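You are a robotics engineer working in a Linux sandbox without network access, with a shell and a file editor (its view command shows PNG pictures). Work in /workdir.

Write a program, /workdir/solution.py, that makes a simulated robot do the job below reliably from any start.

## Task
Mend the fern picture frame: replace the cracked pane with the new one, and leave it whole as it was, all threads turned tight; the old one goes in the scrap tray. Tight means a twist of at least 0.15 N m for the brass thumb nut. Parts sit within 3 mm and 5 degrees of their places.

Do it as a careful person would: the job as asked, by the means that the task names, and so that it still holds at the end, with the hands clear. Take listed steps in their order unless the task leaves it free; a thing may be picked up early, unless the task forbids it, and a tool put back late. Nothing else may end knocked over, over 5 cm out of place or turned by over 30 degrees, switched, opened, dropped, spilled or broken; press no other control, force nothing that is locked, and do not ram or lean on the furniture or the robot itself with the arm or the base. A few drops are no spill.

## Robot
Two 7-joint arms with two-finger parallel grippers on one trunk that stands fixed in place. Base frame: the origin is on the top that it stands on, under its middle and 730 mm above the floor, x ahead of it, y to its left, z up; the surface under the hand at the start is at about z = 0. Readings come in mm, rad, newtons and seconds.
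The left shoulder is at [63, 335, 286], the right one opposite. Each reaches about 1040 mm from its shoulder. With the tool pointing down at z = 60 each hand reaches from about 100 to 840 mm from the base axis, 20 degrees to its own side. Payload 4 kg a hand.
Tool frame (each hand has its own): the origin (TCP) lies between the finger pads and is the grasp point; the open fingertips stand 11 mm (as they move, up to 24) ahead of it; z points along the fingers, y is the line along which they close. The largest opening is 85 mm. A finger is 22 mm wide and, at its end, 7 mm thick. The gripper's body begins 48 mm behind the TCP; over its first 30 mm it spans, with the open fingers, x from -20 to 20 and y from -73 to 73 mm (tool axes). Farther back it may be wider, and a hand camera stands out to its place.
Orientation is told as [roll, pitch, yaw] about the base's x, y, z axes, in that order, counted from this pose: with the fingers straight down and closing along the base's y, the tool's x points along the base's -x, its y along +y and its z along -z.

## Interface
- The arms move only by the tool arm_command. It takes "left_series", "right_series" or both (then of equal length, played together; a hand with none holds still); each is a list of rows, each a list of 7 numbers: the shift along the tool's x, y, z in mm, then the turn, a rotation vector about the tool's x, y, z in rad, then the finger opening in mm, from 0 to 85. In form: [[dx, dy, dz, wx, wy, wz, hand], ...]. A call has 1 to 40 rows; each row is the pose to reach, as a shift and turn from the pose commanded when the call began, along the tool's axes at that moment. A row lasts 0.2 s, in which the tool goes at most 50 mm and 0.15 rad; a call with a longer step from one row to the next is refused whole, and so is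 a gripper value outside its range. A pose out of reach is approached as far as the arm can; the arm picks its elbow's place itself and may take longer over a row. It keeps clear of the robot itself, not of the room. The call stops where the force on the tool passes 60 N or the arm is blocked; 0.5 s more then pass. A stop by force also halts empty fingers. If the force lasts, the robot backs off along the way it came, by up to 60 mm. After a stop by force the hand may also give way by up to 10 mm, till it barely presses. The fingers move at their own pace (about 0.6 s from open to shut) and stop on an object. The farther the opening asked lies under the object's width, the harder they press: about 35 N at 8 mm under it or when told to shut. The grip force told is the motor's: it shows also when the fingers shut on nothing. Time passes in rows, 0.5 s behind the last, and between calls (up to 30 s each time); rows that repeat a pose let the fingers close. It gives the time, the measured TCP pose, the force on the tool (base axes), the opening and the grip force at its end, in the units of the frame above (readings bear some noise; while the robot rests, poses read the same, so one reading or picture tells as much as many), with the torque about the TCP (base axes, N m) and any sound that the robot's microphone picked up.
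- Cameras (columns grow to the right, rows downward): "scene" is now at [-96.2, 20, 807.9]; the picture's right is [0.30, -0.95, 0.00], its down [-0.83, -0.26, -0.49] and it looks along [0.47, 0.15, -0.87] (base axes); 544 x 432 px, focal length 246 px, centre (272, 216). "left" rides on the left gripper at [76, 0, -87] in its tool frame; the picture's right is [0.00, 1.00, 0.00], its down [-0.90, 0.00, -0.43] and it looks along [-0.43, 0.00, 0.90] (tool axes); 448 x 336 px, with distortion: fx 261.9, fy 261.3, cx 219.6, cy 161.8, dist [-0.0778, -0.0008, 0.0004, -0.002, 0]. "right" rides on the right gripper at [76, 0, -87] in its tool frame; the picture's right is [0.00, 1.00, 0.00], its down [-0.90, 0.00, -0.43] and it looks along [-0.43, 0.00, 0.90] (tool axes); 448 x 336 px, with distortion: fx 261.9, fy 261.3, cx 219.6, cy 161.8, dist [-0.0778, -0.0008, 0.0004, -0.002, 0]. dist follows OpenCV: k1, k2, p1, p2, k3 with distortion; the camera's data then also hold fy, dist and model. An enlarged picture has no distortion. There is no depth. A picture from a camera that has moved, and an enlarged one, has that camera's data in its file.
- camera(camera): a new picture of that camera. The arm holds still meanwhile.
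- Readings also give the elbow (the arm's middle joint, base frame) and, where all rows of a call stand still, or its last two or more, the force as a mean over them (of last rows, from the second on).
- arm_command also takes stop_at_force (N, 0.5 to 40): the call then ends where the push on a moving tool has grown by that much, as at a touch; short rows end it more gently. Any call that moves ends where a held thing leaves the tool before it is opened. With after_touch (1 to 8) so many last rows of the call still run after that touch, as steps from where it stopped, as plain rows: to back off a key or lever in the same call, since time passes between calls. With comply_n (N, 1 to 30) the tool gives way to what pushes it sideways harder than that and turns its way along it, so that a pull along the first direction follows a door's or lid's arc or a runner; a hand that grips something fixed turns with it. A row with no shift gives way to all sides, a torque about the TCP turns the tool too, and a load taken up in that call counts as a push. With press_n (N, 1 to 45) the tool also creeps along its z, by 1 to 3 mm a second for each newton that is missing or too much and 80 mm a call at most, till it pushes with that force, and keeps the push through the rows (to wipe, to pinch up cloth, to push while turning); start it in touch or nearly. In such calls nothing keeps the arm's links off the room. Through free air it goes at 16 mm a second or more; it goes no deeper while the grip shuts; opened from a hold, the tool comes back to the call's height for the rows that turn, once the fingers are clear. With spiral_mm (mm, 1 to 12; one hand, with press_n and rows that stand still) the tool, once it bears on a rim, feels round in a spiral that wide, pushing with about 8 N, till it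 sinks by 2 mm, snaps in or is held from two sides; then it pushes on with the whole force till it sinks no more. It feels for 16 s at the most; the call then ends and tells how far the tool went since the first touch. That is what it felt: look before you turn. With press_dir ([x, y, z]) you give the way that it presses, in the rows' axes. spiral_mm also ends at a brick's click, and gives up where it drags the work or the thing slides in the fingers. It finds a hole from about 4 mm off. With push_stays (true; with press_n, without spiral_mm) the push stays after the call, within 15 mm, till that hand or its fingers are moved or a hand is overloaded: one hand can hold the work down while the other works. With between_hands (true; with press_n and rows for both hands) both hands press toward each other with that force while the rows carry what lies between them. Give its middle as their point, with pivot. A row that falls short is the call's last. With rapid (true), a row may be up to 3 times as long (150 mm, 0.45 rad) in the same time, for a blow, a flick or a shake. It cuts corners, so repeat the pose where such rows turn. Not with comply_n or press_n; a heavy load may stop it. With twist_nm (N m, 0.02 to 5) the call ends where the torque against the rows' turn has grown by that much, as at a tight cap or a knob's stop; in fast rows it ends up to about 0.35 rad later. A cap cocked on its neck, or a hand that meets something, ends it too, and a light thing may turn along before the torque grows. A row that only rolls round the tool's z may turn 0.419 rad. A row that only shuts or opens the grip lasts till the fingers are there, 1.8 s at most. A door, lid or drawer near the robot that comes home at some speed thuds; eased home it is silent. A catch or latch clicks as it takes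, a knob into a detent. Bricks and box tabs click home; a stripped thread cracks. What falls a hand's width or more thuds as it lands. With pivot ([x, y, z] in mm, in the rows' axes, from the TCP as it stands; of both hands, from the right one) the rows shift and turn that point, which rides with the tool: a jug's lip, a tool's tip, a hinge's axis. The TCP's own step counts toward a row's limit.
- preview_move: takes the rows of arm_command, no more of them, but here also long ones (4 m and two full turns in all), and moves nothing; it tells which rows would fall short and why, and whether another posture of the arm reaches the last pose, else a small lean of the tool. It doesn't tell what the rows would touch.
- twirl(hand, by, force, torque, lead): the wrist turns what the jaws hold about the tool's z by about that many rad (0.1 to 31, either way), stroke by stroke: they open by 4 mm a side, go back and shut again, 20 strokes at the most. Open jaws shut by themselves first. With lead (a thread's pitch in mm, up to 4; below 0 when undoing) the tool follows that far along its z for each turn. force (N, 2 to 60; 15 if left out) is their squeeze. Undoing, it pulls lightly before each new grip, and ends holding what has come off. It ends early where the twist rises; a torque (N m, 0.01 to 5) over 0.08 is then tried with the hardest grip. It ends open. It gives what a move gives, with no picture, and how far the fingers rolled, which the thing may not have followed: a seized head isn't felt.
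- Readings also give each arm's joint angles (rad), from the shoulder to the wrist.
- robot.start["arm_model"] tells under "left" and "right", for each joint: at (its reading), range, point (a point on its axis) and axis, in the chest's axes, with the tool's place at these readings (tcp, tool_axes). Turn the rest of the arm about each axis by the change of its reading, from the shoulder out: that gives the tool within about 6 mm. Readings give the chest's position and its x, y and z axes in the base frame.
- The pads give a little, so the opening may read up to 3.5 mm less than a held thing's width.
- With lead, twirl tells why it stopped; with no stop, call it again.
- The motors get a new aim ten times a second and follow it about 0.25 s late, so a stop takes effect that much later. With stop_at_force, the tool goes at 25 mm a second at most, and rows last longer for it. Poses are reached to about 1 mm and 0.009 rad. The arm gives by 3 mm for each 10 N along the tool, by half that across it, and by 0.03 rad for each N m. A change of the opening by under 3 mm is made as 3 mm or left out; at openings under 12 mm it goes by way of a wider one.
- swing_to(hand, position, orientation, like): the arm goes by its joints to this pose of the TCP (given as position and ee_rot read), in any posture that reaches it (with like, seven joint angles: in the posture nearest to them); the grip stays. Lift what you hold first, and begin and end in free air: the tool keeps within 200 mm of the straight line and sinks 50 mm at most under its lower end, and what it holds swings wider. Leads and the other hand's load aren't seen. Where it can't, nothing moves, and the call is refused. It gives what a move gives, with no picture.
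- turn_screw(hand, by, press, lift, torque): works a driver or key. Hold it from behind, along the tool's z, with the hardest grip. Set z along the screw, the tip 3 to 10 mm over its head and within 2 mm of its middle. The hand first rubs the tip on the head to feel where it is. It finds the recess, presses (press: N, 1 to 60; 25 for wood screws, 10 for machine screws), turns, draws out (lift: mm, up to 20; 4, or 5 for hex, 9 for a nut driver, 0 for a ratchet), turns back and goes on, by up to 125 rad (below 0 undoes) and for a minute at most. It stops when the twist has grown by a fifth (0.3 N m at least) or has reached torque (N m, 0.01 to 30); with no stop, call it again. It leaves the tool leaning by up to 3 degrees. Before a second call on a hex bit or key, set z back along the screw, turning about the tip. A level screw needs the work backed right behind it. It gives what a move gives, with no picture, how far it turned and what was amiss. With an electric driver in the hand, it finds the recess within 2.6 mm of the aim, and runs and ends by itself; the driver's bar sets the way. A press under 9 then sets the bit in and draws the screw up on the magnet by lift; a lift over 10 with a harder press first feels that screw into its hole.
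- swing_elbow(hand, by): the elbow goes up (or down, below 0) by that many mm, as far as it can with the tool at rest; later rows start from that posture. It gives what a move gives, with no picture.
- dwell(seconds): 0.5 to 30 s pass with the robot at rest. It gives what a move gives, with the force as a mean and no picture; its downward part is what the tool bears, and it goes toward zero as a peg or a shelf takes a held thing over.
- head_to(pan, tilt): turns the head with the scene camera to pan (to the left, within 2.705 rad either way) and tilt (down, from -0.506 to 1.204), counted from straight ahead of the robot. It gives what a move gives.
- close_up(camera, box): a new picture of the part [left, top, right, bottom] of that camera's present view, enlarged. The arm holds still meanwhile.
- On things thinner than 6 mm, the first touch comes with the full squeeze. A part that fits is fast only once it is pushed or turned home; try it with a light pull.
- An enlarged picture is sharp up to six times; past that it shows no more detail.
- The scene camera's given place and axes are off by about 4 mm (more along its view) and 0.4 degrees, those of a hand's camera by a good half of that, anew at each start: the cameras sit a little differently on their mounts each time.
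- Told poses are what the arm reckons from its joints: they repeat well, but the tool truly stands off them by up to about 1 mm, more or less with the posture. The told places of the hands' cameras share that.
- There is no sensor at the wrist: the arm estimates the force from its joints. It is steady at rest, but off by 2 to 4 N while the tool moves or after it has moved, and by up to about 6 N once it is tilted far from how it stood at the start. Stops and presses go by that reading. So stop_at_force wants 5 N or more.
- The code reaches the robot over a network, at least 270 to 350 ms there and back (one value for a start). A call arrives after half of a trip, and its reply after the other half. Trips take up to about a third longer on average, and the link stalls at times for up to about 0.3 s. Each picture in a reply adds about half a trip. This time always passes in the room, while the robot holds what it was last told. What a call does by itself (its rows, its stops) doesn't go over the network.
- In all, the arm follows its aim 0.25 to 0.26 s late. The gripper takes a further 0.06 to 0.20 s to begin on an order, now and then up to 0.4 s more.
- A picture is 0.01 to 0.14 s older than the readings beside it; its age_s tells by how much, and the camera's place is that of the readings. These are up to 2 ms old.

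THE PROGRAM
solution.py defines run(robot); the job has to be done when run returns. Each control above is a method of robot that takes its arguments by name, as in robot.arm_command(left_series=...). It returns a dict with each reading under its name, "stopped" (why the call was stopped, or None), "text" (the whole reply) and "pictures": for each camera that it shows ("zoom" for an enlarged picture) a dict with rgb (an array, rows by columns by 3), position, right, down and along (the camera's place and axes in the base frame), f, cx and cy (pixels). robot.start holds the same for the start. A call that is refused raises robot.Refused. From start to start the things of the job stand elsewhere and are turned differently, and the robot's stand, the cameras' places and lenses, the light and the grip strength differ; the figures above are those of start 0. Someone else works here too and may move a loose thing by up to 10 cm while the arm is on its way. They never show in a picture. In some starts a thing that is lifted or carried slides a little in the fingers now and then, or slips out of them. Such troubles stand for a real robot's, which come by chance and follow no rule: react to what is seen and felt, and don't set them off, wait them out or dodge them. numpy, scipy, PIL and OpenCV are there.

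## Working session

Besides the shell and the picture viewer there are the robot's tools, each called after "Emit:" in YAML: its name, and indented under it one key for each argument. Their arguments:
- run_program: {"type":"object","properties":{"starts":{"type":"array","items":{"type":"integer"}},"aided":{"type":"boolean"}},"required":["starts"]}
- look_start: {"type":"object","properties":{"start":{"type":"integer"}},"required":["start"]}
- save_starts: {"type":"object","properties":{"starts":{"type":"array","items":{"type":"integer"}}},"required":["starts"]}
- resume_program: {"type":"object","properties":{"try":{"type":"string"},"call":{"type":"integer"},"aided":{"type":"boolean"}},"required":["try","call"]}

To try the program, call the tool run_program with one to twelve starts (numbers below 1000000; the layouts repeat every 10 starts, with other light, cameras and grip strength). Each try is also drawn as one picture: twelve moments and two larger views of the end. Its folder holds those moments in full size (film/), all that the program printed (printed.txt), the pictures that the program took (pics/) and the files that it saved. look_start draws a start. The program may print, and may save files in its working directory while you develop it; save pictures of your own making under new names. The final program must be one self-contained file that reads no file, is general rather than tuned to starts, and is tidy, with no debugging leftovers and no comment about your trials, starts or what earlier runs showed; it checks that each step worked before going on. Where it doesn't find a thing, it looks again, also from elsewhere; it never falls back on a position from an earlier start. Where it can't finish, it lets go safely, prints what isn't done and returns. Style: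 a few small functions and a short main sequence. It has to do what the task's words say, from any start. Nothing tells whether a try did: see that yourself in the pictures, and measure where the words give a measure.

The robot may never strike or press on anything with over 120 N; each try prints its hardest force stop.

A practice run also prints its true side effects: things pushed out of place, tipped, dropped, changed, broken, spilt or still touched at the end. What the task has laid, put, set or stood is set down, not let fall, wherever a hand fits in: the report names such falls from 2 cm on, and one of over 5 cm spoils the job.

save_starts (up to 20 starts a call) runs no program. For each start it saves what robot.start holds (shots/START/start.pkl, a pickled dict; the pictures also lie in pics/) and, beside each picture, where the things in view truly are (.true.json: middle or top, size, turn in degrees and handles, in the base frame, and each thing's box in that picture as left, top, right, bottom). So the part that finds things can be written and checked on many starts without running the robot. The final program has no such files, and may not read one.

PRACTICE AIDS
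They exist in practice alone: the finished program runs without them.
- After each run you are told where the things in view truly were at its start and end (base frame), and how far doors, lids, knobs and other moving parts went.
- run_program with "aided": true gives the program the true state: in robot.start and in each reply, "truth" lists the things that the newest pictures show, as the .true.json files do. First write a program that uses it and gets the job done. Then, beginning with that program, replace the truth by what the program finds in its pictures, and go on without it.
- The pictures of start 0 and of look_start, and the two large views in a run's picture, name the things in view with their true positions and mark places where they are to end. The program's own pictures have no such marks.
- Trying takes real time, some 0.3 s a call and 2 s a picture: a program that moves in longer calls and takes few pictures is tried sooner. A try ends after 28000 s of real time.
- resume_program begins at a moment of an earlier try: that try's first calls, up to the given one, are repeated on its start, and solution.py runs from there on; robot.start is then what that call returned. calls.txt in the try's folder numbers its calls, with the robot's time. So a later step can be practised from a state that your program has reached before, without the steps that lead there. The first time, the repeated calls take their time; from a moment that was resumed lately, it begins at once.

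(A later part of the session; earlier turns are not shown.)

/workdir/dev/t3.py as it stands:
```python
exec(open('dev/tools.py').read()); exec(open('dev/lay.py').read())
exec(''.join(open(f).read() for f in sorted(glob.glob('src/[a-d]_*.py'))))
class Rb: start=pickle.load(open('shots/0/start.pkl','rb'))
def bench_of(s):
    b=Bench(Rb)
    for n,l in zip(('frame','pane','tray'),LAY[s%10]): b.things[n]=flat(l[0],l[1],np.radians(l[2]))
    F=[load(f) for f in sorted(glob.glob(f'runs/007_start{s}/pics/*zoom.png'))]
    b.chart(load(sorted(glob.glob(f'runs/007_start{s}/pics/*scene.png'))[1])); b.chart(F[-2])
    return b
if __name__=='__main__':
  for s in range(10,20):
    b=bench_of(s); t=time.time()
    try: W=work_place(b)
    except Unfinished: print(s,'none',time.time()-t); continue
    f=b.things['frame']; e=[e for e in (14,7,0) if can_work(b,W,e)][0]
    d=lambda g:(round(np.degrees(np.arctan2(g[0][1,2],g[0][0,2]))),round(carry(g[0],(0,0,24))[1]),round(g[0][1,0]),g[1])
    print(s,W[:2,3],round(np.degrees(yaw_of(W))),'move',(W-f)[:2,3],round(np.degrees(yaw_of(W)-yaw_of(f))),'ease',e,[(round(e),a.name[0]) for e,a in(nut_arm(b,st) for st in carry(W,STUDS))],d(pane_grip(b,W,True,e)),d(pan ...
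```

```bash
cd /workdir && ./lg 012_14 . 210 | head -120; ls runs/012_start14 runs/012_start14/film | head -60
```

```text
214 arm_c r 4 t 697.5 [315.5,-105.3,399.4] [-0.3,-0.3,-1.1] [0.03,-0.22,-0.19] 85.2 0.0 [ 0.4  0.1 -0.3  1.5  0.   1.6 -0. ]  
215 swing r 0 t 699.6 [380.2,-299.9,399.1] [-0.4,0.3,-0.1] [-0.13,-0.18,-0.18] 85.2 0.0 [ 0.1  0.  -0.   1.5  0.   1.6  0. ]  
216 swing l 0 t 707.8 [312.3,557.5,399.7] [0.4,1.3,-1.4] [-0.06,-0.05,0.09] 84.8 0.0 [-0.7  0.1  0.1  1.5 -0.   1.6  0. ]  
217 arm_c l 3 t 709.3 [297.9,544.1,283.5] [0.6,2.1,-0.3] [-0.2,0.09,-0.05] 84.8 0.0 [-0.7  0.1  0.1  1.9 -0.   1.2  0. ]  
   > fit 1.0 [280.47 525.29  63.99   0.     0.   119.39]
219 arm_c l 3 t 711.4 [312.1,557.3,400.4] [1.5,0.4,-0.6] [0.26,0.29,0.03] 84.8 0.0 [-0.7  0.1  0.1  1.5 -0.   1.6  0. ]  
220 swing l 0 t 714.7 [60.2,679.9,400.1] [2.8,0.9,0.2] [-0.18,0.3,0.13] 84.8 0.0 [-1.6  0.1  0.   1.5  0.   1.6  0. ]  
   > choose_pane_grip [-104.    0.    2.   90.    0.   90.] True
221 arm_c r 3 t 716.9 [379.8,-300.0,300.2] [1.0,0.1,0.4] [-0.01,-0.04,-0.1] 85.2 0.1 [ 0.1  0.1 -0.   1.8  0.   1.3  0. ]  
222 swing r 0 t 726.6 [339.7,420.9,299.9] [1.7,-0.2,-1.7] [0.02,0.02,-0.09] 85.2 0.1 [ 0.9  1.   0.   0.7  2.2 -1.2 -0.2]  
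223 arm_c r 5 t 728.5 [339.8,420.4,135.2] [2.5,0.3,-0.8] [0.07,0.11,-0.04] 60.4 0.1 [ 0.9  1.2 -0.   0.9  2.1 -1.   0.2]  
225 arm_c r 17 stop_at_force=15 t 733.4 [320.8,453.2,81.7] [4.6,0.5,-2.5] [0.23,0.25,0.23] 60.4 0.0 [ 1.   1.3 -0.   0.8  2.1 -0.9  0.2]  
   pane [281.0, 525.0, 66.0] 0 [-0.56 35.59 75.62]
226 arm_c r 1 t 734.9 [323.1,450.3,90.4] [3.7,0.9,-4.5] [0.29,0.3,0.1] 53.2 0.7 [ 0.9  1.3 -0.1  0.8  2.  -0.9  0.2]  
   pane [280.0, 526.0, 68.0] 2 [ 0.4  30.   84.79]
227 arm_c r 1 t 736.5 [324.7,447.3,97.6] [3.4,1.8,-3.0] [0.14,0.18,0.18] 47.6 0.4 [ 0.9  1.3 -0.1  0.8  2.  -0.9  0.2]  
   pane [278.0, 529.0, 71.0] 4 [ 0.4  27.24 93.92]
228 arm_c r 1 t 738.0 [325.7,445.3,105.2] [3.2,0.7,-3.7] [0.19,0.15,0.02] 40.4 0.2 [ 0.9  1.3 -0.1  0.8  2.  -0.9  0.3]  
   pane [276.0, 533.0, 73.0] 7 [  0.23  22.54 103.39]
229 arm_c r 1 t 739.6 [326.2,444.8,112.8] [2.3,1.2,-4.5] [0.26,0.18,-0.05] 33.5 0.3 [ 0.9  1.3 -0.1  0.8  2.  -0.9  0.3]  
   pane [274.0, 535.0, 76.0] 10 [  0.93  16.44 109.29]
230 arm_c r 1 t 741.1 [326.2,444.4,119.6] [3.3,1.2,-3.9] [0.25,0.2,0.03] 27.6 0.1 [ 0.9  1.3 -0.2  0.9  1.9 -0.9  0.4]  
   pane [273.0, 537.0, 79.0] 13 [  0.61  10.55 113.76]
231 arm_c r 1 t 742.7 [326.0,444.9,125.2] [2.9,1.0,-4.3] [0.28,0.15,0.03] 20.8 0.3 [ 0.9  1.3 -0.2  0.9  1.9 -0.9  0.4]  
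   pane [272.0, 540.0, 81.0] 17 [  0.07   4.33 117.88]
232 arm_c r 1 t 744.2 [325.6,446.0,131.1] [3.0,0.4,-4.8] [0.37,0.13,-0.09] 14.0 0.5 [ 0.8  1.3 -0.2  0.9  1.9 -1.   0.4]  
   pane [270.0, 542.0, 84.0] 20 [  1.01  -1.66 120.51]
233 arm_c r 1 t 745.7 [325.5,446.0,130.9] [3.0,0.4,-4.3] [0.39,0.14,-0.08] 4.0 30.0 [ 0.8  1.3 -0.2  0.9  1.9 -1.   0.4]  
   pane [270.0, 542.0, 86.0] 22 [  0.93   0.36 119.63]
234 arm_c r 33 t 753.3 [295.7,112.1,130.1] [1.1,2.1,-2.4] [-0.18,-0.24,0.02] 4.0 29.8 [ 0.4  1.2 -0.2  2.4  1.  -1.5  2. ]  
235 swing l 0 t 759.4 [366.8,183.4,400.1] [2.4,1.6,-0.8] [-0.01,0.27,0.01] 84.8 0.1 [ 0.3  0.1 -0.1  1.5  0.   1.6 -0. ]  
236 arm_c l 9 t 762.1 [300.9,205.0,324.6] [2.6,0.1,-1.2] [0.1,0.41,0.11] 84.8 0.1 [ 0.3 -0.1 -0.1  1.9 -0.   1.3  1.2]  
   > fit 0.95 [301.64 215.07  -0.74   0.     0.    87.05]
   > fit 0.62 [300.07 224.46 112.43   0.71   5.74  87.32]
239 arm_c r 3 t 764.7 [297.1,103.9,126.3] [0.7,3.3,-3.2] [0.05,-0.09,-0.13] 4.0 30.5 [ 0.3  1.2 -0.2  2.4  1.  -1.5  2.1]  
240 arm_c r 1 t 765.8 [297.0,103.8,126.1] [1.0,3.2,-2.6] [-0.03,-0.08,-0.08] 4.0 30.1 [ 0.3  1.2 -0.2  2.4  1.  -1.5  2.1]  
   > fit 0.88 [302.35 222.34 104.29  -0.86   9.25  86.21]
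242 arm_c r 4 t 768.1 [298.2,95.8,122.7] [0.5,2.1,-3.5] [-0.06,-0.08,-0.22] 4.0 30.2 [ 0.3  1.2 -0.2  2.4  1.1 -1.5  2.1]  
243 arm_c r 1 t 769.2 [297.9,96.0,122.9] [0.8,2.1,-3.4] [-0.07,-0.08,-0.18] 4.0 29.9 [ 0.3  1.2 -0.2  2.4  1.1 -1.5  2.1]  
244 arm_c r 9 stop_at_force=10 t 771.9 [298.2,95.9,105.9] [0.4,1.7,-1.2] [-0.25,-0.16,-0.1] 4.0 29.9 [ 0.3  1.3 -0.2  2.3  1.1 -1.5  2.1]  
   > fit 0.91 [301.77 215.19  89.29   0.45   6.49  87.17]
246 arm_c r 7 stop_at_force=10 t 774.7 [298.4,95.9,93.8] [-0.3,-0.1,-0.7] [0.01,-0.16,-0.32] 4.0 29.8 [ 0.3  1.3 -0.2  2.3  1.1 -1.5  2.1]  
247 arm_c l 9 t 777.5 [361.5,172.9,399.7] [2.1,0.3,-0.4] [-0.02,0.41,-0.04] 84.8 0.0 [ 0.3  0.1 -0.2  1.5  0.   1.6 -0. ]  
248 swing l 0 t 783.4 [59.3,680.0,400.4] [1.7,0.1,-0.1] [-0.06,0.19,-0.05] 84.8 0.0 [-1.6  0.1  0.   1.5 -0.   1.6  0. ]  
249 arm_c r 1 t 784.6 [298.5,95.9,92.9] [1.3,2.1,-1.9] [0.11,-0.16,0.05] 14.0 0.9 [ 0.3  1.3 -0.2  2.3  1.1 -1.5  2.1]  
250 arm_c r 8 t 787.1 [298.7,107.0,96.5] [0.2,-1.3,-1.3] [0.1,-0.3,-0.26] 60.0 0.1 [ 0.4  1.2 -0.2  2.4  1.  -1.4  2. ]  
251 arm_c r 11 t 790.2 [297.2,65.7,100.5] [-0.1,2.4,-1.7] [0.02,-0.17,-0.33] 60.0 0.0 [ 0.3  1.2 -0.1  2.4  1.1 -1.5  2.1]  
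252 arm_c r 5 t 792.2 [296.2,65.4,300.5] [0.4,1.5,-2.9] [0.23,-0.18,-0.29] 60.0 0.0 [ 0.2  0.4 -0.2  2.5  1.2 -1.2  1.4]  
253 swing r 0 t 801.1 [380.4,-300.3,400.0] [0.4,-1.6,-1.5] [0.35,-0.06,-0.17] 60.0 0.1 [-0.1  0.  -0.2  1.5  0.   1.6  0. ]  
=== checkpoint new after call 253
254 swing r 0 t 804.6 [271.4,-63.1,399.7] [1.5,-0.2,0.3] [0.14,-0.02,-0.09] 60.0 0.1 [ 0.8  0.1 -0.1  1.5  0.   1.6 -0. ]  
255 arm_c r 9 t 807.2 [307.0,216.1,209.5] [-1.2,0.3,-0.6] [-0.16,-0.48,-0.01] 84.8 0.1 [ 1.2  0.8  0.1  1.  -0.   1.4 -1.1]  
   > fit 0.94 [300.65 214.6   -0.3    0.     0.    86.78]
   > fit 0.78 [301.13 214.03  66.27   0.57   0.18  86.72]
257 arm_c r 7 t 810.2 [131.9,91.3,120.0] [-0.4,-0.3,0.8] [0.1,-0.22,0.04] 84.8 0.2 [ 1.4  0.5 -0.   1.8  0.   0.8 -1.2]  
   > fit 0.97 [120.2  144.68   0.25   0.     0.   102.1 ]
259 arm_c r 2 t 812.5 [139.1,55.5,56.8] [0.1,0.8,0.9] [-0.22,-0.15,-0.04] 44.0 0.0 [ 1.4  0.6 -0.   2.   0.   0.5 -1.2]  
260 arm_c r 6 stop_at_force=12 t 814.6 [139.1,55.3,26.1] [-0.6,-0.1,1.0] [-0.1,-0.16,-0.01] 44.0 0.1 [ 1.4  0.7 -0.   2.   0.   0.5 -1.2]  
261 arm_c r 1 t 815.9 [139.1,55.5,26.5] [-0.1,0.1,-0.2] [-0.22,-0.12,-0.02] 28.1 31.0 [ 1.4  0.7 -0.   2.   0.   0.5 -1.2]  
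262 arm_c r 7 t 818.3 [139.3,55.8,160.6] [-0.7,0.7,-3.8] [-0.12,-0.38,-0.13] 28.1 31.4 [ 1.4  0.4 -0.   1.9  0.   0.9 -1.2]  
263 arm_c r 11 t 821.4 [296.2,123.7,132.2] [0.2,-0.3,0.0] [-0.15,-0.27,-0.07] 28.1 31.0 [ 1.1  0.6  0.1  1.5 -0.1  1.  -1.1]  
   > fit 0.63 [301.64 213.89 105.73   0.19  -0.35  86.59]
265 arm_c r 1 t 823.1 [295.5,124.9,128.1] [-1.3,0.0,-0.7] [-0.16,-0.47,-0.04] 28.1 31.0 [ 1.2  0.7  0.1  1.5 -0.1  1.  -1.1]  
   > fit 0.62 [301.35 215.15 101.81   0.19  -0.32  86.59]
267 arm_c r 1 t 824.9 [294.8,124.4,127.8] [-0.3,-0.5,-0.5] [-0.05,-0.27,-0.08] 28.1 30.9 [ 1.2  0.7  0.1  1.5 -0.1  1.  -1.1]  
268 arm_c r 9 stop_at_force=10 t 827.5 [295.4,124.1,110.8] [-0.5,-0.1,-2.2] [-0.12,-0.32,-0.07] 28.1 30.9 [ 1.2  0.7  0.1  1.6 -0.1  0.9 -1.1]  
   > fit 0.62 [301.1  214.62  84.55   0.17  -0.08  86.61]
270 arm_c r 7 stop_at_force=10 t 830.4 [295.2,124.3,97.7] [-0.8,1.0,-0.8] [-0.22,-0.34,-0.08] 28.1 30.6 [ 1.1  0.7  0.1  1.6 -0.1  0.9 -1.1]  
271 arm_c r 1 t 831.7 [295.2,124.4,97.9] [-0.6,0.6,0.3] [-0.02,-0.35,-0.1] 44.4 0.1 [ 1.1  0.7  0.1  1.6 -0.1  0.9 -1.1]  
=== checkpoint rim2 after call 271
272 arm_c r 4 t 833.4 [294.9,124.6,161.1] [-0.3,0.3,-1.5] [0.05,-0.17,-0.23] 44.4 0.1 [ 1.2  0.6  0.1  1.5 -0.1  1.  -1.1]  
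273 arm_c r 6 t 835.5 [430.2,220.5,120.8] [0.1,-0.5,-0.7] [0.15,-0.02,-0.09] 85.2 0.0 [ 1.   1.   0.   0.8 -0.   1.3 -0.8]  
   > nuts_seen [array([430.24, 220.16,   0.  ])]
275 arm_c r 2 t 837.9 [430.4,220.1,46.9] [-0.1,-0.5,1.9] [0.15,-0.11,-0.09] 36.4 0.1 [ 1.   1.1  0.   0.9 -0.   1.2 -0.8]  
276 arm_c r 4 stop_at_force=12 t 839.6 [430.4,220.2,27.1] [0.3,0.0,-0.1] [0.05,-0.03,-0.03] 36.4 0.0 [ 1.   1.1  0.   0.9 -0.   1.1 -0.8]  
277 arm_c r 1 t 841.1 [430.4,220.3,27.2] [-0.4,0.2,-0.1] [-0.01,-0.12,-0.03] 22.8 26.8 [ 1.   1.1  0.   0.9 -0.   1.1 -0.8]  
278 arm_c r 7 t 843.5 [430.5,220.3,160.4] [0.0,1.5,-2.5] [-0.16,-0.19,-0.16] 22.8 26.5 [ 1.   1.   0.   0.7 -0.   1.4 -0.8]  
279 arm_c r 24 t 849.1 [243.1,306.5,191.5] [-0.2,0.3,-0.7] [0.06,-0.22,-0.16] 22.8 26.0 [ 1.1  1.  -0.5  0.7  0.4  1.5  1.9]  
   > fit 0.8 [300.8  215.45  71.17   0.     0.    86.65]
   > spot oak 0.81151414 [300. 220.   0.   0.   0.  87.]
   > fit 0.8 [300.8  215.45  71.17   0.     0.    86.65]
281 arm_c r 2 t 851.5 [243.2,307.0,123.7] [-1.0,-1.0,-1.1] [0.15,-0.24,-0.11] 22.8 27.0 [ 1.1  1.1 -0.5  0.8  0.4  1.4  1.9]  
282 arm_c r 1 t 852.6 [243.2,306.9,122.9] [0.0,-0.1,-1.6] [0.01,-0.08,-0.03] 22.8 26.6 [ 1.1  1.1 -0.5  0.8  0.4  1.4  1.9]  
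283 arm_c r 6 t 855.2 [243.3,306.9,116.5] [-1.2,-1.7,2.1] [0.03,-0.16,0.0] 22.8 32.6 [ 1.1  1.1 -0.5  0.8  0.4  1.3  1.9]  
   nut [([244.0, 307.0, 96.0], 74.0, 0)]
284 arm_c r 11 t 860.3 [243.3,306.8,115.7] [-1.4,-1.5,2.5] [-0.01,-0.3,-0.12] 22.8 31.9 [ 1.6  1.1  0.9  0.8 -0.8  1.5 -1.7]  
   nut [([244.0, 307.0, 96.0], -159.0, 0)]
285 arm_c r 1 t 861.3 [242.8,306.5,115.8] [-0.5,-0.3,-7.9] [0.19,-0.16,-0.14] 22.8 32.4 [ 1.6  1.1  0.9  0.8 -0.8  1.5 -1.7]  
   nut [([243.0, 307.0, 96.0], -159.0, 0)]
286 arm_c r 1 t 862.4 [243.8,307.2,115.7] [1.2,-0.4,-3.3] [0.02,-0.2,-0.12] 22.8 31.7 [ 1.6  1.1  0.9  0.8 -0.8  1.5 -1.7]  
287 arm_c r 11 t 867.5 [243.5,306.9,116.2] [-0.4,-0.2,-1.2] [-0.03,-0.23,-0.14] 32.5 0.1 [ 1.   1.1 -0.8  0.8  0.7  1.4  1.7]  
288 arm_c r 1 t 869.3 [243.1,307.0,116.0] [0.6,0.5,-0.1] [-0.12,-0.12,-0.13] 22.4 32.2 [ 1.   1.1 -0.8  0.8  0.7  1.4  1.7]  
289 arm_c r 11 twist_nm=0.3 t 874.0 [243.6,306.6,115.2] [1.5,-3.5,0.0] [0.21,-0.25,-0.02] 22.4 31.4 [ 1.6  1.1  1.   0.8 -0.9  1.5 -1.7]  
   nut [([244.0, 307.0, 95.0], -30.0, 0)]
290 arm_c r 11 t 879.0 [243.3,306.9,115.8] [-0.4,-0.4,-1.1] [0.14,-0.33,-0.04] 32.5 0.0 [ 1.   1.1 -0.9  0.8  0.8  1.4  1.7]  
291 arm_c r 1 t 880.3 [243.3,306.9,115.6] [-1.1,-0.2,-1.4] [0.14,-0.4,-0.02] 22.8 32.6 [ 1.   1.1 -0.9  0.8  0.8  1.4  1.7]  
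292 arm_c r 11 twist_nm=0.3 t 885.2 [243.3,306.8,114.7] [-1.1,-0.7,-1.1] [0.08,-0.36,-0.03] 22.8 32.3 [ 1.6  1.1  0.9  0.8 -0.8  1.5 -1.7]  
   nut [([244.0, 307.0, 95.0], 95.0, 0)]
293 arm_c r 11 t 890.0 [243.1,307.6,114.3] [-0.5,-0.2,0.0] [0.05,-0.25,-0.16] 32.0 0.1 [ 1.   1.2 -1.   0.8  0.9  1.5  1.7]  
294 arm_c r 1 t 891.4 [243.4,306.9,115.1] [-1.0,-1.1,-0.9] [-0.28,-0.32,-0.19] 22.8 26.9 [ 1.   1.2 -1.   0.8  0.9  1.5  1.7]  
295 arm_c r 11 twist_nm=0.3 t 896.8 [243.4,306.7,114.1] [-1.3,-0.1,0.3] [-0.04,-0.41,-0.1] 22.8 26.9 [ 1.6  1.1  0.9  0.8 -0.8  1.4 -1.7]  
   nut [([244.0, 307.0, 94.0], -140.0, 0)]
296 arm_c r 11 t 901.9 [243.6,307.0,113.7] [-1.1,0.3,-0.7] [-0.15,-0.26,-0.11] 32.0 0.0 [ 1.   1.2 -0.9  0.8  0.8  1.4  1.7]  
297 arm_c r 1 t 903.7 [243.6,306.9,113.9] [1.1,1.2,-0.6] [-0.12,-0.28,-0.09] 22.8 31.6 [ 1.   1.2 -0.9  0.8  0.8  1.4  1.7]  
298 arm_c r 11 twist_nm=0.3 t 908.3 [243.1,307.0,113.2] [-0.4,-0.5,-2.2] [0.06,-0.28,-0.13] 22.8 32.5 [ 1.6  1.1  0.9  0.8 -0.8  1.4 -1.7]  
   nut [([244.0, 307.0, 93.0], -15.0, 0)]
299 arm_c r 11 t 913.2 [243.0,307.1,113.2] [0.4,-0.1,-1.0] [0.08,-0.15,-0.21] 32.5 0.1 [ 1.   1.2 -0.9  0.8  0.8  1.4  1.7]  
300 arm_c r 1 t 915.1 [243.2,306.8,113.1] [-0.1,-0.4,-0.3] [0.08,-0.21,-0.22] 22.8 32.6 [ 1.   1.2 -0.9  0.8  0.8  1.4  1.7]  
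301 arm_c r 11 twist_nm=0.3 t 922.0 [243.5,306.9,112.2] [-0.2,-0.3,-0.5] [-0.02,-0.22,-0.04] 22.8 32.3 [ 1.6  1.1  0.9  0.8 -0.8  1.5 -1.7]  
   nut [([244.0, 307.0, 93.0], 111.0, 0)]
302 arm_c r 11 t 926.7 [243.6,306.9,113.2] [-0.2,0.7,-0.4] [-0.2,-0.15,-0.09] 32.5 0.1 [ 1.   1.2 -0.9  0.8  0.8  1.5  1.7]  
303 arm_c r 1 t 928.7 [243.5,306.9,112.9] [-0.7,0.2,-1.0] [-0.11,-0.22,-0.1] 22.4 32.2 [ 1.   1.2 -0.9  0.8  0.8  1.5  1.7]  
304 arm_c r 11 twist_nm=0.3 t 933.3 [243.3,307.0,112.1] [-0.7,-1.5,-0.2] [0.21,-0.19,-0.13] 22.4 31.8 [ 1.6  1.1  0.9  0.8 -0.8  1.5 -1.7]  
   nut [([244.0, 307.0, 92.0], -121.0, 0)]
305 arm_c r 11 t 938.1 [242.7,306.9,111.8] [0.2,-0.4,-0.8] [0.16,-0.16,-0.02] 32.5 0.1 [ 1.   1.2 -0.9  0.8  0.8  1.4  1.7]  
306 arm_c r 1 t 940.0 [243.0,306.8,111.6] [-0.1,-0.6,-0.3] [0.17,-0.23,-0.02] 22.8 32.2 [ 1.   1.2 -0.9  0.8  0.8  1.4  1.7]  
307 arm_c r 11 twist_nm=0.3 t 944.9 [243.4,306.6,110.8] [-0.4,-1.8,-0.1] [-0.07,-0.44,-0.14] 22.8 32.5 [ 1.6  1.1  0.8  0.8 -0.7  1.4 -1.7]  
   nut [([244.0, 307.0, 91.0], 4.0, 0)]
308 arm_c r 11 t 949.8 [242.7,307.2,111.2] [-0.5,0.4,-1.6] [-0.06,-0.29,-0.16] 32.0 0.0 [ 1.   1.2 -1.   0.8  0.9  1.5  1.7]  
309 arm_c r 1 t 951.1 [243.1,307.0,111.1] [-0.7,-0.2,-1.5] [-0.05,-0.34,-0.12] 22.8 26.3 [ 1.   1.2 -1.   0.8  0.9  1.5  1.7]  
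runs/012_start14:
calls.txt
film
film.png
log.txt
p218.pkl
p224.pkl
p237.pkl
p238.pkl
p241.pkl
p245.pkl
p256.pkl
p258.pkl
p264.pkl
p266.pkl
p269.pkl
p274.pkl
p280.pkl
p325.pkl
p331.pkl
pics
printed.txt
solution.py
state_new.txt
state_rim2.txt

runs/012_start14/film:
00_695s.png
01_733s.png
02_772s.png
03_772s.png
04_815s.png
05_860s.png
06_908s.png
07_957s.png
08_1010s.png
09_1010s.png
10_1066s.png
11_1113s.png
```

View /workdir/start0/pics/000_scene.png

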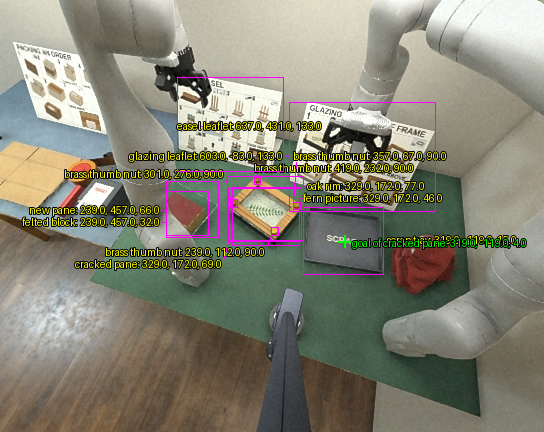

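```bash
cd /workdir && ls runs/002_start5/pics runs/003_start0/pics | head -60; cat runs/002_start5/calls.txt | head -30; cat mont.py; ./lg 012_14 "^309" 200 | head -70
```

```text
runs/002_start5/pics:
000_left.json
000_left.png
000_right.json
000_right.png
000_scene.json
000_scene.png
001_zoom.json
001_zoom.png
002_zoom.json
002_zoom.png
003_zoom.json
003_zoom.png
004_zoom.json
004_zoom.png
005_zoom.json
005_zoom.png
006_zoom.json
006_zoom.png
007_zoom.json
007_zoom.png

runs/003_start0/pics:
000_left.json
000_left.png
000_right.json
000_right.png
000_scene.json
000_scene.png
007_right.json
007_right.png
008_zoom.json
008_zoom.png
010_right.json
010_right.png
011_zoom.json
011_zoom.png
014_right.json
014_right.png
015_zoom.json
015_zoom.png
017_right.json
017_right.png
018_zoom.json
018_zoom.png
021_right.json
021_right.png
022_zoom.json
022_zoom.png
023_zoom.json
023_zoom.png
028_right.json
028_right.png
037_right.json
037_right.png
040_scene.json
040_scene.png
041_zoom.json
041_zoom.png
1 0.2 s close_up
2 0.6 s close_up
3 1.1 s close_up
4 1.6 s close_up
5 2.1 s close_up
6 2.5 s close_up
7 3.0 s close_up
import sys
from PIL import Image, ImageDraw
def mont(files,out='m.png',cols=3,scale=1):
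    ims=[Image.open(f).convert('RGB') for f in files]
    ims=[i.resize((int(i.width*scale),int(i.height*scale)),Image.LANCZOS) for i in ims]
    w=max(i.width for i in ims);h=max(i.height for i in ims)
    rows=(len(ims)+cols-1)//cols
    W=Image.new('RGB',(w*cols,h*rows))
    for k,i in enumerate(ims):
        W.paste(i,(w*(k%cols),h*(k//cols)))
        ImageDraw.Draw(W).text((w*(k%cols)+2,h*(k//cols)+2),files[k].split('/')[-1],fill=(255,0,255))
    W.save(out)
if __name__=='__main__':
    mont(sys.argv[3:],cols=int(sys.argv[1]),scale=float(sys.argv[2]))
309 arm_c r 1 t 951.1 [243.1,307.0,111.1] [-0.7,-0.2,-1.5] [-0.05,-0.34,-0.12] 22.8 26.3 [ 1.   1.2 -1.   0.8  0.9  1.5  1.7]  
310 arm_c r 11 twist_nm=0.3 t 956.6 [243.3,307.0,110.3] [-0.9,0.7,-0.9] [-0.24,-0.26,-0.13] 22.8 32.3 [ 1.6  1.1  0.9  0.8 -0.8  1.4 -1.7]  
   nut [([244.0, 307.0, 91.0], 128.0, 0)]
311 arm_c r 11 t 961.6 [243.5,307.2,110.0] [0.2,0.3,-0.1] [-0.07,-0.19,-0.12] 31.6 0.1 [ 1.   1.2 -0.9  0.8  0.8  1.4  1.7]  
312 arm_c r 1 t 963.1 [243.2,307.0,110.1] [0.0,0.3,-0.3] [-0.12,-0.21,-0.12] 22.8 32.5 [ 1.   1.2 -0.9  0.8  0.8  1.4  1.7]  
313 arm_c r 40 twist_nm=0.3 t 966.7 [243.1,307.2,109.9] [-0.6,0.1,0.8] [0.01,-0.22,-0.19] 22.8 32.3 [ 1.1  1.1 -0.7  0.8  0.6  1.4  0.6] stopped in row 12 (right hand): the torque grew by the amount a
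   nut [([244.0, 307.0, 90.0], 61.0, 0)]
314 arm_c r 3 t 968.2 [243.1,307.2,109.9] [-1.1,0.6,0.0] [-0.15,-0.33,0.07] 22.8 33.1 [ 1.1  1.1 -0.7  0.8  0.6  1.4  0.6]  
   nut [([244.0, 307.0, 90.0], 61.0, 0)]
315 arm_c r 3 t 969.7 [243.2,307.2,109.8] [-0.7,0.2,-1.4] [-0.09,-0.33,0.16] 22.8 32.9 [ 1.1  1.1 -0.7  0.8  0.6  1.4  0.6]  
   nut [([244.0, 307.0, 90.0], 61.0, 0)]
316 arm_c r 3 t 971.2 [243.2,307.1,109.8] [-0.4,0.9,-0.5] [-0.16,-0.3,0.01] 22.8 32.0 [ 1.1  1.1 -0.7  0.8  0.6  1.4  0.5]  
   nut [([244.0, 307.0, 90.0], 61.0, 0)]
317 arm_c r 3 t 972.7 [243.2,307.2,109.8] [-0.8,1.0,-0.5] [-0.08,-0.37,0.06] 22.8 33.5 [ 1.1  1.1 -0.7  0.8  0.6  1.4  0.5]  
   nut [([244.0, 307.0, 90.0], 60.0, 0)]
318 arm_c r 3 t 974.3 [243.3,307.1,109.8] [-1.6,0.9,-1.2] [-0.06,-0.45,0.02] 22.8 32.8 [ 1.1  1.1 -0.7  0.8  0.6  1.4  0.4]  
   nut [([244.0, 307.0, 90.0], 60.0, 0)]
319 arm_c r 1 t 975.5 [243.1,306.7,109.9] [-1.6,0.8,-1.2] [-0.15,-0.41,-0.16] 35.6 0.1 [ 1.1  1.1 -0.6  0.8  0.6  1.4  0.4]  
320 arm_c r 3 t 977.2 [242.9,306.8,160.5] [-1.9,-0.3,-2.1] [0.0,-0.4,-0.35] 35.6 0.1 [ 1.1  1.1 -0.7  0.7  0.6  1.5  0.5]  
321 arm_c r 12 t 980.5 [271.6,-64.8,399.9] [-1.1,0.5,-1.8] [-0.08,-0.4,-0.19] 35.6 0.1 [ 0.4  0.1 -0.6  1.5  0.   1.6 -0. ]  
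322 swing r 0 t 983.2 [380.5,-300.8,400.0] [-1.8,0.3,-0.9] [-0.05,-0.32,-0.13] 35.6 0.0 [-0.1  0.  -0.2  1.5  0.   1.6  0. ]  
323 swing l 0 t 987.9 [397.1,373.0,399.7] [1.0,1.0,-0.2] [0.04,0.3,0.06] 84.8 0.0 [-0.3  0.1 -0.1  1.5  0.   1.6 -0. ]  
324 arm_c l 13 t 991.4 [370.6,370.2,119.8] [1.6,0.9,-1.9] [-0.13,0.19,0.14] 84.8 0.0 [-0.1  0.3  0.   2.2 -0.   0.6 -1.6]  
   > nuts_seen [array([368.78, 370.75,   0.  ])]
326 arm_c l 2 t 993.7 [368.6,370.8,46.8] [1.9,0.4,-0.5] [-0.09,0.06,0.0] 36.4 0.1 [-0.1  0.5  0.   2.3 -0.   0.3 -1.6]  
327 arm_c l 4 stop_at_force=12 t 995.4 [368.7,370.6,27.0] [2.2,0.8,-0.2] [0.04,0.28,0.22] 36.4 0.0 [-0.1  0.6  0.   2.3 -0.   0.3 -1.6]  
328 arm_c l 1 t 997.2 [368.5,370.6,26.7] [2.1,0.7,-0.1] [0.02,0.26,0.25] 22.8 32.0 [-0.1  0.6  0.   2.3 -0.   0.3 -1.6]  
329 arm_c l 7 t 999.5 [368.6,370.7,161.0] [1.7,0.5,-1.6] [-0.06,0.31,-0.06] 22.8 32.1 [-0.1  0.2  0.   2.2  0.   0.8 -1.6]  
330 arm_c l 2 t 1000.9 [368.4,300.0,191.7] [1.5,2.4,-1.1] [-0.28,0.17,0.03] 22.8 32.6 [ 0.3  0.2  0.2  2.1 -0.1  0.9 -2. ]  
   > fit 0.64 [300.79 216.9   71.35   0.     0.    86.77]
   > spot oak 0.67467344 [300. 220.   0.   0.   0.  87.]
   > fit 0.64 [300.79 216.9   71.34   0.     0.    86.77]
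332 arm_c l 2 t 1003.1 [368.5,301.1,122.6] [2.1,1.2,-1.3] [-0.07,0.38,0.05] 22.8 31.9 [ 0.3  0.3  0.2  2.2 -0.1  0.6 -1.9]  
333 arm_c l 1 t 1004.2 [368.5,301.0,123.0] [2.7,1.3,-1.5] [-0.18,0.44,0.13] 22.8 32.4 [ 0.3  0.3  0.2  2.2 -0.1  0.6 -1.9]  
334 arm_c l 6 t 1006.3 [368.8,301.4,115.6] [1.3,0.8,-0.8] [0.06,0.4,0.08] 22.8 32.9 [ 0.3  0.3  0.2  2.2 -0.1  0.6 -1.9]  
   nut [([369.0, 300.0, 96.0], 56.0, 0)]
335 arm_c l 11 t 1010.4 [368.0,301.8,114.8] [-3.0,0.1,-2.4] [-0.12,0.03,0.15] 22.8 32.4 [-0.8  0.9 -1.5  2.2  1.1  1.2  0.9]  
   nut [([369.0, 302.0, 96.0], -180.0, 0)]
336 arm_c l 1 t 1011.5 [368.5,301.8,117.2] [-0.7,-2.0,-10.4] [-0.03,0.22,-0.04] 22.8 31.8 [-0.8  0.9 -1.5  2.2  1.1  1.2  0.9]  
   nut [([369.0, 302.0, 98.0], -180.0, 1)]
337 arm_c l 1 t 1012.6 [369.6,301.9,115.0] [4.0,2.3,-6.5] [0.13,0.26,-0.02] 22.8 31.5 [-0.8  0.9 -1.5  2.2  1.1  1.2  0.9]  
338 arm_c l 11 t 1017.1 [369.3,300.5,116.7] [1.4,1.6,-1.0] [-0.18,0.29,0.13] 31.6 0.0 [ 1.   0.7  1.4  2.3 -0.8  0.9 -1.1]  
339 arm_c l 1 t 1018.9 [370.3,302.3,117.0] [3.9,4.0,0.0] [0.01,0.04,0.01] 22.4 32.3 [ 1.   0.7  1.4  2.2 -0.8  0.9 -1.1]  
340 arm_c l 11 twist_nm=0.3 t 1022.6 [368.6,302.5,115.6] [1.2,3.1,-0.5] [0.03,0.16,0.08] 22.4 32.7 [-0.8  0.9 -1.5  2.2  1.1  1.2  0.9]  
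   nut [([369.0, 302.0, 95.0], -54.0, 0)]
341 arm_c l 11 t 1026.5 [369.2,300.6,116.2] [1.8,0.9,-0.1] [0.08,0.31,0.18] 32.0 0.1 [ 1.   0.7  1.4  2.3 -0.8  0.9 -1.1]  
342 arm_c l 1 t 1028.3 [368.9,301.0,116.1] [1.7,1.2,0.0] [-0.01,0.25,0.08] 22.4 32.4 [ 1.   0.7  1.4  2.2 -0.8  0.9 -1.1]  
343 arm_c l 11 twist_nm=0.3 t 1032.0 [369.2,302.6,114.9] [1.6,2.5,-0.7] [-0.07,0.29,0.03] 22.0 31.7 [-0.8  0.9 -1.5  2.2  1.1  1.2  0.9]  
   nut [([369.0, 302.0, 95.0], 74.0, 0)]
344 arm_c l 11 t 1036.1 [369.2,301.1,115.3] [1.9,0.8,-0.4] [-0.12,0.27,-0.07] 32.0 0.2 [ 1.   0.7  1.4  2.3 -0.8  0.9 -1.1]  
345 arm_c l 1 t 1038.0 [369.4,301.4,115.3] [2.6,1.3,-0.2] [-0.12,0.32,0.0] 22.8 32.3 [ 1.   0.7  1.4  2.3 -0.8  0.9 -1.1]  
346 arm_c l 11 twist_nm=0.3 t 1042.6 [369.6,301.9,114.4] [1.5,1.6,-0.4] [0.18,-0.06,0.02] 22.8 32.4 [-0.8  0.9 -1.5  2.2  1.1  1.2  0.9]  
   nut [([370.0, 301.0, 94.0], -160.0, 0)]
347 arm_c l 11 t 1046.7 [369.5,300.5,114.3] [2.8,1.3,-0.5] [-0.06,0.11,-0.02] 31.6 0.1 [ 1.   0.7  1.4  2.2 -0.8  0.9 -1.1]  
348 arm_c l 1 t 1048.1 [369.8,301.2,114.5] [4.7,0.3,-0.6] [-0.08,0.45,-0.14] 22.8 27.3 [ 1.   0.7  1.4  2.3 -0.8  0.9 -1.1]  
349 arm_c l 11 twist_nm=0.3 t 1055.0 [369.6,301.9,113.3] [3.9,2.3,-0.6] [0.07,0.22,0.08] 22.8 27.2 [-0.8  0.9 -1.5  2.2  1.1  1.2  0.9]  
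   nut [([370.0, 301.0, 93.0], -35.0, 0)]
350 arm_c l 11 t 1059.0 [368.8,300.8,114.0] [1.1,0.4,-1.1] [0.02,0.32,0.05] 32.0 0.2 [ 1.   0.7  1.4  2.3 -0.9  0.9 -1.1]  
351 arm_c l 1 t 1060.9 [369.3,301.5,114.1] [4.1,1.0,-1.1] [-0.03,0.13,-0.06] 22.8 32.3 [ 1.   0.7  1.4  2.3 -0.8  0.9 -1.1]  
352 arm_c l 11 twist_nm=0.3 t 1066.3 [369.0,301.6,113.0] [2.2,3.5,-0.5] [-0.18,0.06,0.06] 22.8 32.0 [-0.8  0.9 -1.5  2.2  1.1  1.2  0.9]  
   nut [([369.0, 301.0, 93.0], 89.0, 0)]
353 arm_c l 11 t 1070.3 [369.3,300.6,113.2] [1.7,-0.2,-1.4] [0.01,0.36,-0.04] 31.6 0.1 [ 1.   0.7  1.4  2.3 -0.9  0.9 -1.1]  
354 arm_c l 1 t 1072.5 [369.3,300.9,112.9] [2.1,-0.7,-1.5] [0.18,0.3,0.05] 22.8 32.7 [ 1.   0.7  1.4  2.3 -0.9  0.9 -1.1]  
355 arm_c l 11 twist_nm=0.3 t 1076.4 [369.2,302.2,111.9] [-0.2,1.6,-0.9] [0.03,0.1,-0.04] 22.4 32.6 [-0.8  0.9 -1.5  2.2  1.1  1.2  0.9]  
   nut [([369.0, 302.0, 92.0], -144.0, 0)]
356 arm_c l 11 t 1080.7 [369.0,300.8,112.0] [2.2,1.0,-1.0] [-0.12,0.31,-0.03] 32.0 0.2 [ 1.   0.7  1.4  2.3 -0.9  0.9 -1.1]  
357 arm_c l 1 t 1082.7 [369.4,301.3,112.1] [4.3,2.0,-0.9] [-0.07,0.08,-0.07] 22.4 32.5 [ 1.   0.7  1.4  2.3 -0.9  0.9 -1.1]  
358 arm_c l 11 twist_nm=0.3 t 1086.9 [369.6,301.6,110.8] [2.0,2.4,0.2] [0.19,0.21,0.02] 22.4 31.4 [-0.8  0.9 -1.5  2.2  1.1  1.2  0.9]  
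   nut [([370.0, 301.0, 91.0], -15.0, 0)]
359 arm_c l 11 t 1090.9 [369.0,300.6,112.6] [2.1,1.2,-0.6] [-0.01,0.44,0.04] 32.0 0.0 [ 1.   0.7  1.4  2.3 -0.9  0.9 -1.1]  
```

```bash
cd /workdir && python mont.py 3 1 runs/002_start5/pics/00[1-6]_zoom.png; ./lg 012_14 "^359" 200 | head -30
```

```text
359 arm_c l 11 t 1090.9 [369.0,300.6,112.6] [2.1,1.2,-0.6] [-0.01,0.44,0.04] 32.0 0.0 [ 1.   0.7  1.4  2.3 -0.9  0.9 -1.1]  
360 arm_c l 1 t 1092.8 [369.6,301.4,112.4] [5.1,1.7,1.9] [0.01,0.19,0.01] 22.8 32.8 [ 1.   0.7  1.4  2.3 -0.9  0.9 -1.1]  
361 arm_c l 11 twist_nm=0.3 t 1096.6 [368.1,302.0,111.2] [-0.6,3.6,-0.3] [-0.25,0.24,-0.11] 22.8 32.2 [-0.8  0.9 -1.5  2.2  1.1  1.2  0.9]  
   nut [([368.0, 302.0, 91.0], 112.0, 0)]
362 arm_c l 11 t 1100.6 [369.7,300.7,111.9] [2.1,0.7,0.2] [0.06,0.37,-0.2] 31.6 0.1 [ 1.   0.7  1.4  2.3 -0.9  0.9 -1.1]  
363 arm_c l 1 t 1102.0 [368.5,301.1,111.0] [1.4,0.0,1.0] [0.08,0.46,-0.08] 22.8 27.9 [ 1.   0.7  1.4  2.3 -0.9  0.9 -1.1]  
364 arm_c l 11 twist_nm=0.3 t 1104.4 [369.1,302.6,110.3] [1.9,1.3,-0.5] [-0.19,0.19,-0.2] 22.4 30.9 [ 0.3  0.3  0.3  2.2 -0.2  0.6 -0.3] stopped in row 6 (left hand): the torque grew by the amount ask
   nut [([368.0, 302.0, 90.0], 45.0, 0)]
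365 arm_c l 3 t 1105.9 [368.9,302.5,110.3] [2.8,0.2,-0.3] [-0.1,0.52,0.06] 22.4 31.0 [ 0.3  0.3  0.3  2.2 -0.2  0.6 -0.3]  
   nut [([368.0, 302.0, 90.0], 45.0, 0)]
366 arm_c l 3 t 1107.3 [369.1,302.5,110.3] [2.8,0.4,0.0] [-0.04,0.39,0.01] 22.4 30.8 [ 0.3  0.3  0.2  2.2 -0.1  0.6 -0.3]  
   nut [([368.0, 302.0, 90.0], 43.0, 0)]
367 arm_c l 3 t 1108.8 [369.1,302.5,110.2] [2.0,0.3,-0.4] [-0.16,0.28,-0.07] 22.8 31.3 [ 0.3  0.3  0.2  2.2 -0.1  0.6 -0.2]  
   nut [([368.0, 302.0, 90.0], 43.0, 0)]
368 arm_c l 3 t 1110.3 [369.1,302.5,110.2] [1.8,0.3,-0.1] [0.05,0.24,0.25] 22.8 31.5 [ 0.3  0.3  0.2  2.2 -0.1  0.6 -0.2]  
   nut [([368.0, 302.0, 90.0], 42.0, 0)]
369 arm_c l 3 t 1111.8 [369.2,302.4,110.2] [1.8,0.9,-0.3] [-0.03,0.5,0.05] 22.8 31.9 [ 0.3  0.3  0.2  2.2 -0.1  0.6 -0.2]  
   nut [([368.0, 302.0, 90.0], 42.0, 0)]
370 arm_c l 1 t 1113.1 [369.1,302.4,110.1] [2.1,1.3,-0.9] [-0.04,0.55,-0.03] 36.4 0.1 [ 0.3  0.3  0.2  2.2 -0.1  0.6 -0.2]  
```

View /workdir/m.png

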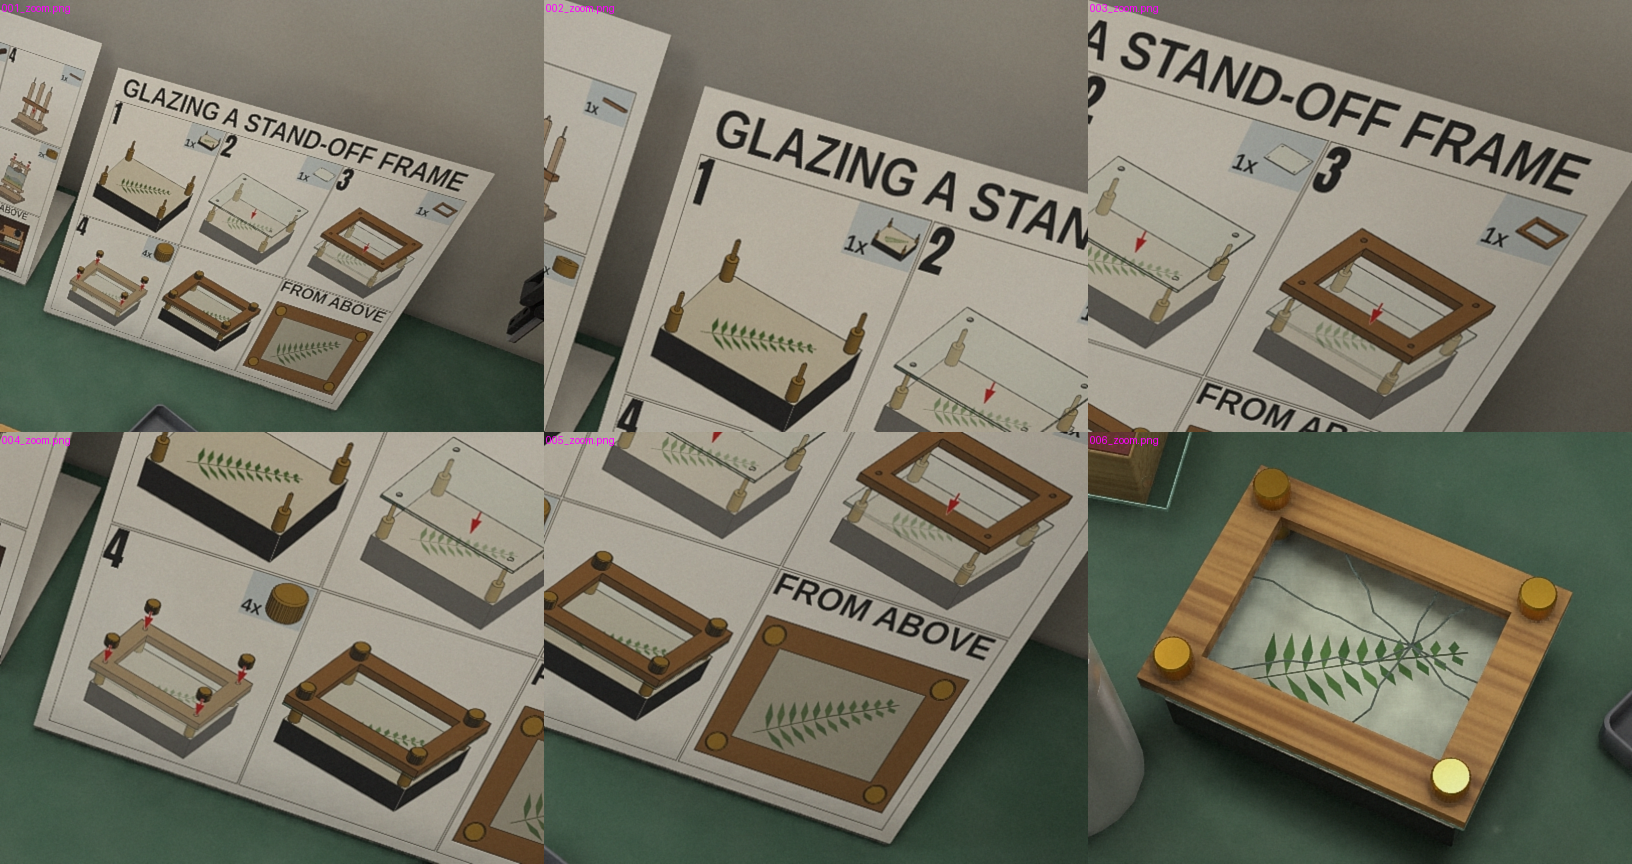

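```bash
cd /workdir && grep -n "twirl" dev/*.py | cut -c1-200; grep -h -i "twirl\|rolled\|stroke" runs/00[3-6]*/printed.txt runs/00[3-6]*/log.txt 2>/dev/null | cut -c1-420 | head -20; cat dev/t5.py dev/lay.py; head -c 600 dev/lib0.py
```

```text
dev/e2.py:25:    r=b.call('twirl',hand='left',by=-6.0,lead=-1.0,force=30)
dev/e2.py:27:    r=b.call('twirl',hand='left',by=-31.0,lead=-1.0)
twirl left {'by': -6.0, 'lead': -1.0, 'force': 30} t 98.2 [239.5, 112.5, 109.1] [-0.005, 0.002, -1.082] [-0.2, -0.2, 0.2] [0.04, -0.1, -0.09] 34.0 0.1 [1.538, 0.368, 0.848, 2.332, -0.49, 0.623, -2.374] None ['fingers rolled: -6.004', 'strokes: 3']
twirl left {'by': -31.0, 'lead': -1.0} t 168.2 [238.4, 113.0, 111.7] [-0.01, -0.002, -0.03] [1.1, 0.4, 0.7] [0.01, 0.21, -0.12] 33.2 0.0 [1.819, 0.539, 1.306, 2.349, -0.778, 0.796, -3.067] None ['fingers rolled: -13.614', 'strokes: 5']
__name__='x'
exec(open('dev/t3.py').read())
ims=[]
for s in range(10,20):
    b=bench_of(s); t=time.time(); home=b.things['frame']; W=work_place(b)
    e,arm,g=bar_grip(b,raised(home,71),raised(W,71))
    b.things['frame']=W
    try: R=rim_place(b)
    except Unfinished: print(s,'no rim place'); continue
    e2,arm2,g2=bar_grip(b,raised(W,71),R,glass=W,**studs_of(W))
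    b.things['rim']=R
    for k,p in enumerate(carry(W,STUDS)):
        b.things[f'nut {k}']=shift(*nut_place(b,nut_arm(b,p)[1],p))
    print(s,'drag',round(e),arm.name,g[:2,3],'rim',R[:2,3],round(np.degrees(yaw_of(R)-yaw_of(W))),round(e2),arm2.name,g2[:2,3],'%.1fs'%(time.time()-t),flush=True)
    im=cv2.cvtColor(cv2.resize(((b.to_obstacle>0)*200).astype(np.uint8),None,fx=2,fy=2),cv2.COLOR_GRAY2RGB)
    for n,T in [*b.things.items(),('frame',home)]:
        c=carry(T,corners(*SIZES[n.split()[0]][:2])); cv2.polylines(im,[((c-b.FLOOR[0,0])[:,1::-1]/2).astype(np.int32)],True,(255,0,0) if n=='rim' else (0,160,0) if T is home else (0,0,255))
    ims.append(im[::-1,::-1][:,50:650])
ims+=ims[:12-len(ims)]
save(np.vstack([np.hstack(ims[k:k+3]) for k in (0,3,6,9)]))
# true layouts: frame, pane, tray (x, y, yaw of long side)
LAY={0:((329,172,69),(239,457,76),(319,-119,98)),1:((291,217,63),(312,544,87),(334,-97,63)),2:((253,218,69),(286,538,85),(331,-53,89)),
3:((331,185,114),(221,462,93),(308,-119,102)),4:((200,172,76),(281,525,119),(321,-101,90)),5:((192,193,92),(271,465,105),(287,-112,72)),
6:((196,20,81),(235,339,82),(285,-275,92)),7:((231,278,112),(281,627,113),(306,-23,110)),8:((279,266,61),(302,625,120),(312,-39,97)),9:((183,-13,76),(280,277,68),(315,-300,109))}
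import numpy as np, cv2, time, warnings
warnings.simplefilter('ignore')
from scipy.spatial.transform import Rotation as Rot
np.set_printoptions(precision=2,suppress=True,linewidth=160)
DOWN=np.diag([-1.,1,-1]); Z=np.array([0,0,1.])
def rz(a): return Rot.from_euler('z',a).as_matrix()
def ry(a): return Rot.from_euler('y',a).as_matrix()
def rx(a): return Rot.from_euler('x',a).as_matrix()
def V(*a): return np.array(a,float)
def side(heading,cam=1,tilt=0):
    z=V(np.cos(tilt),0,-np.sin(tilt)); x=V(0,cam,0)
    return rz(heading)@np.column_stack([x,np.cross(z,x),z])
class Bot:
    def __init__(s,ro
```

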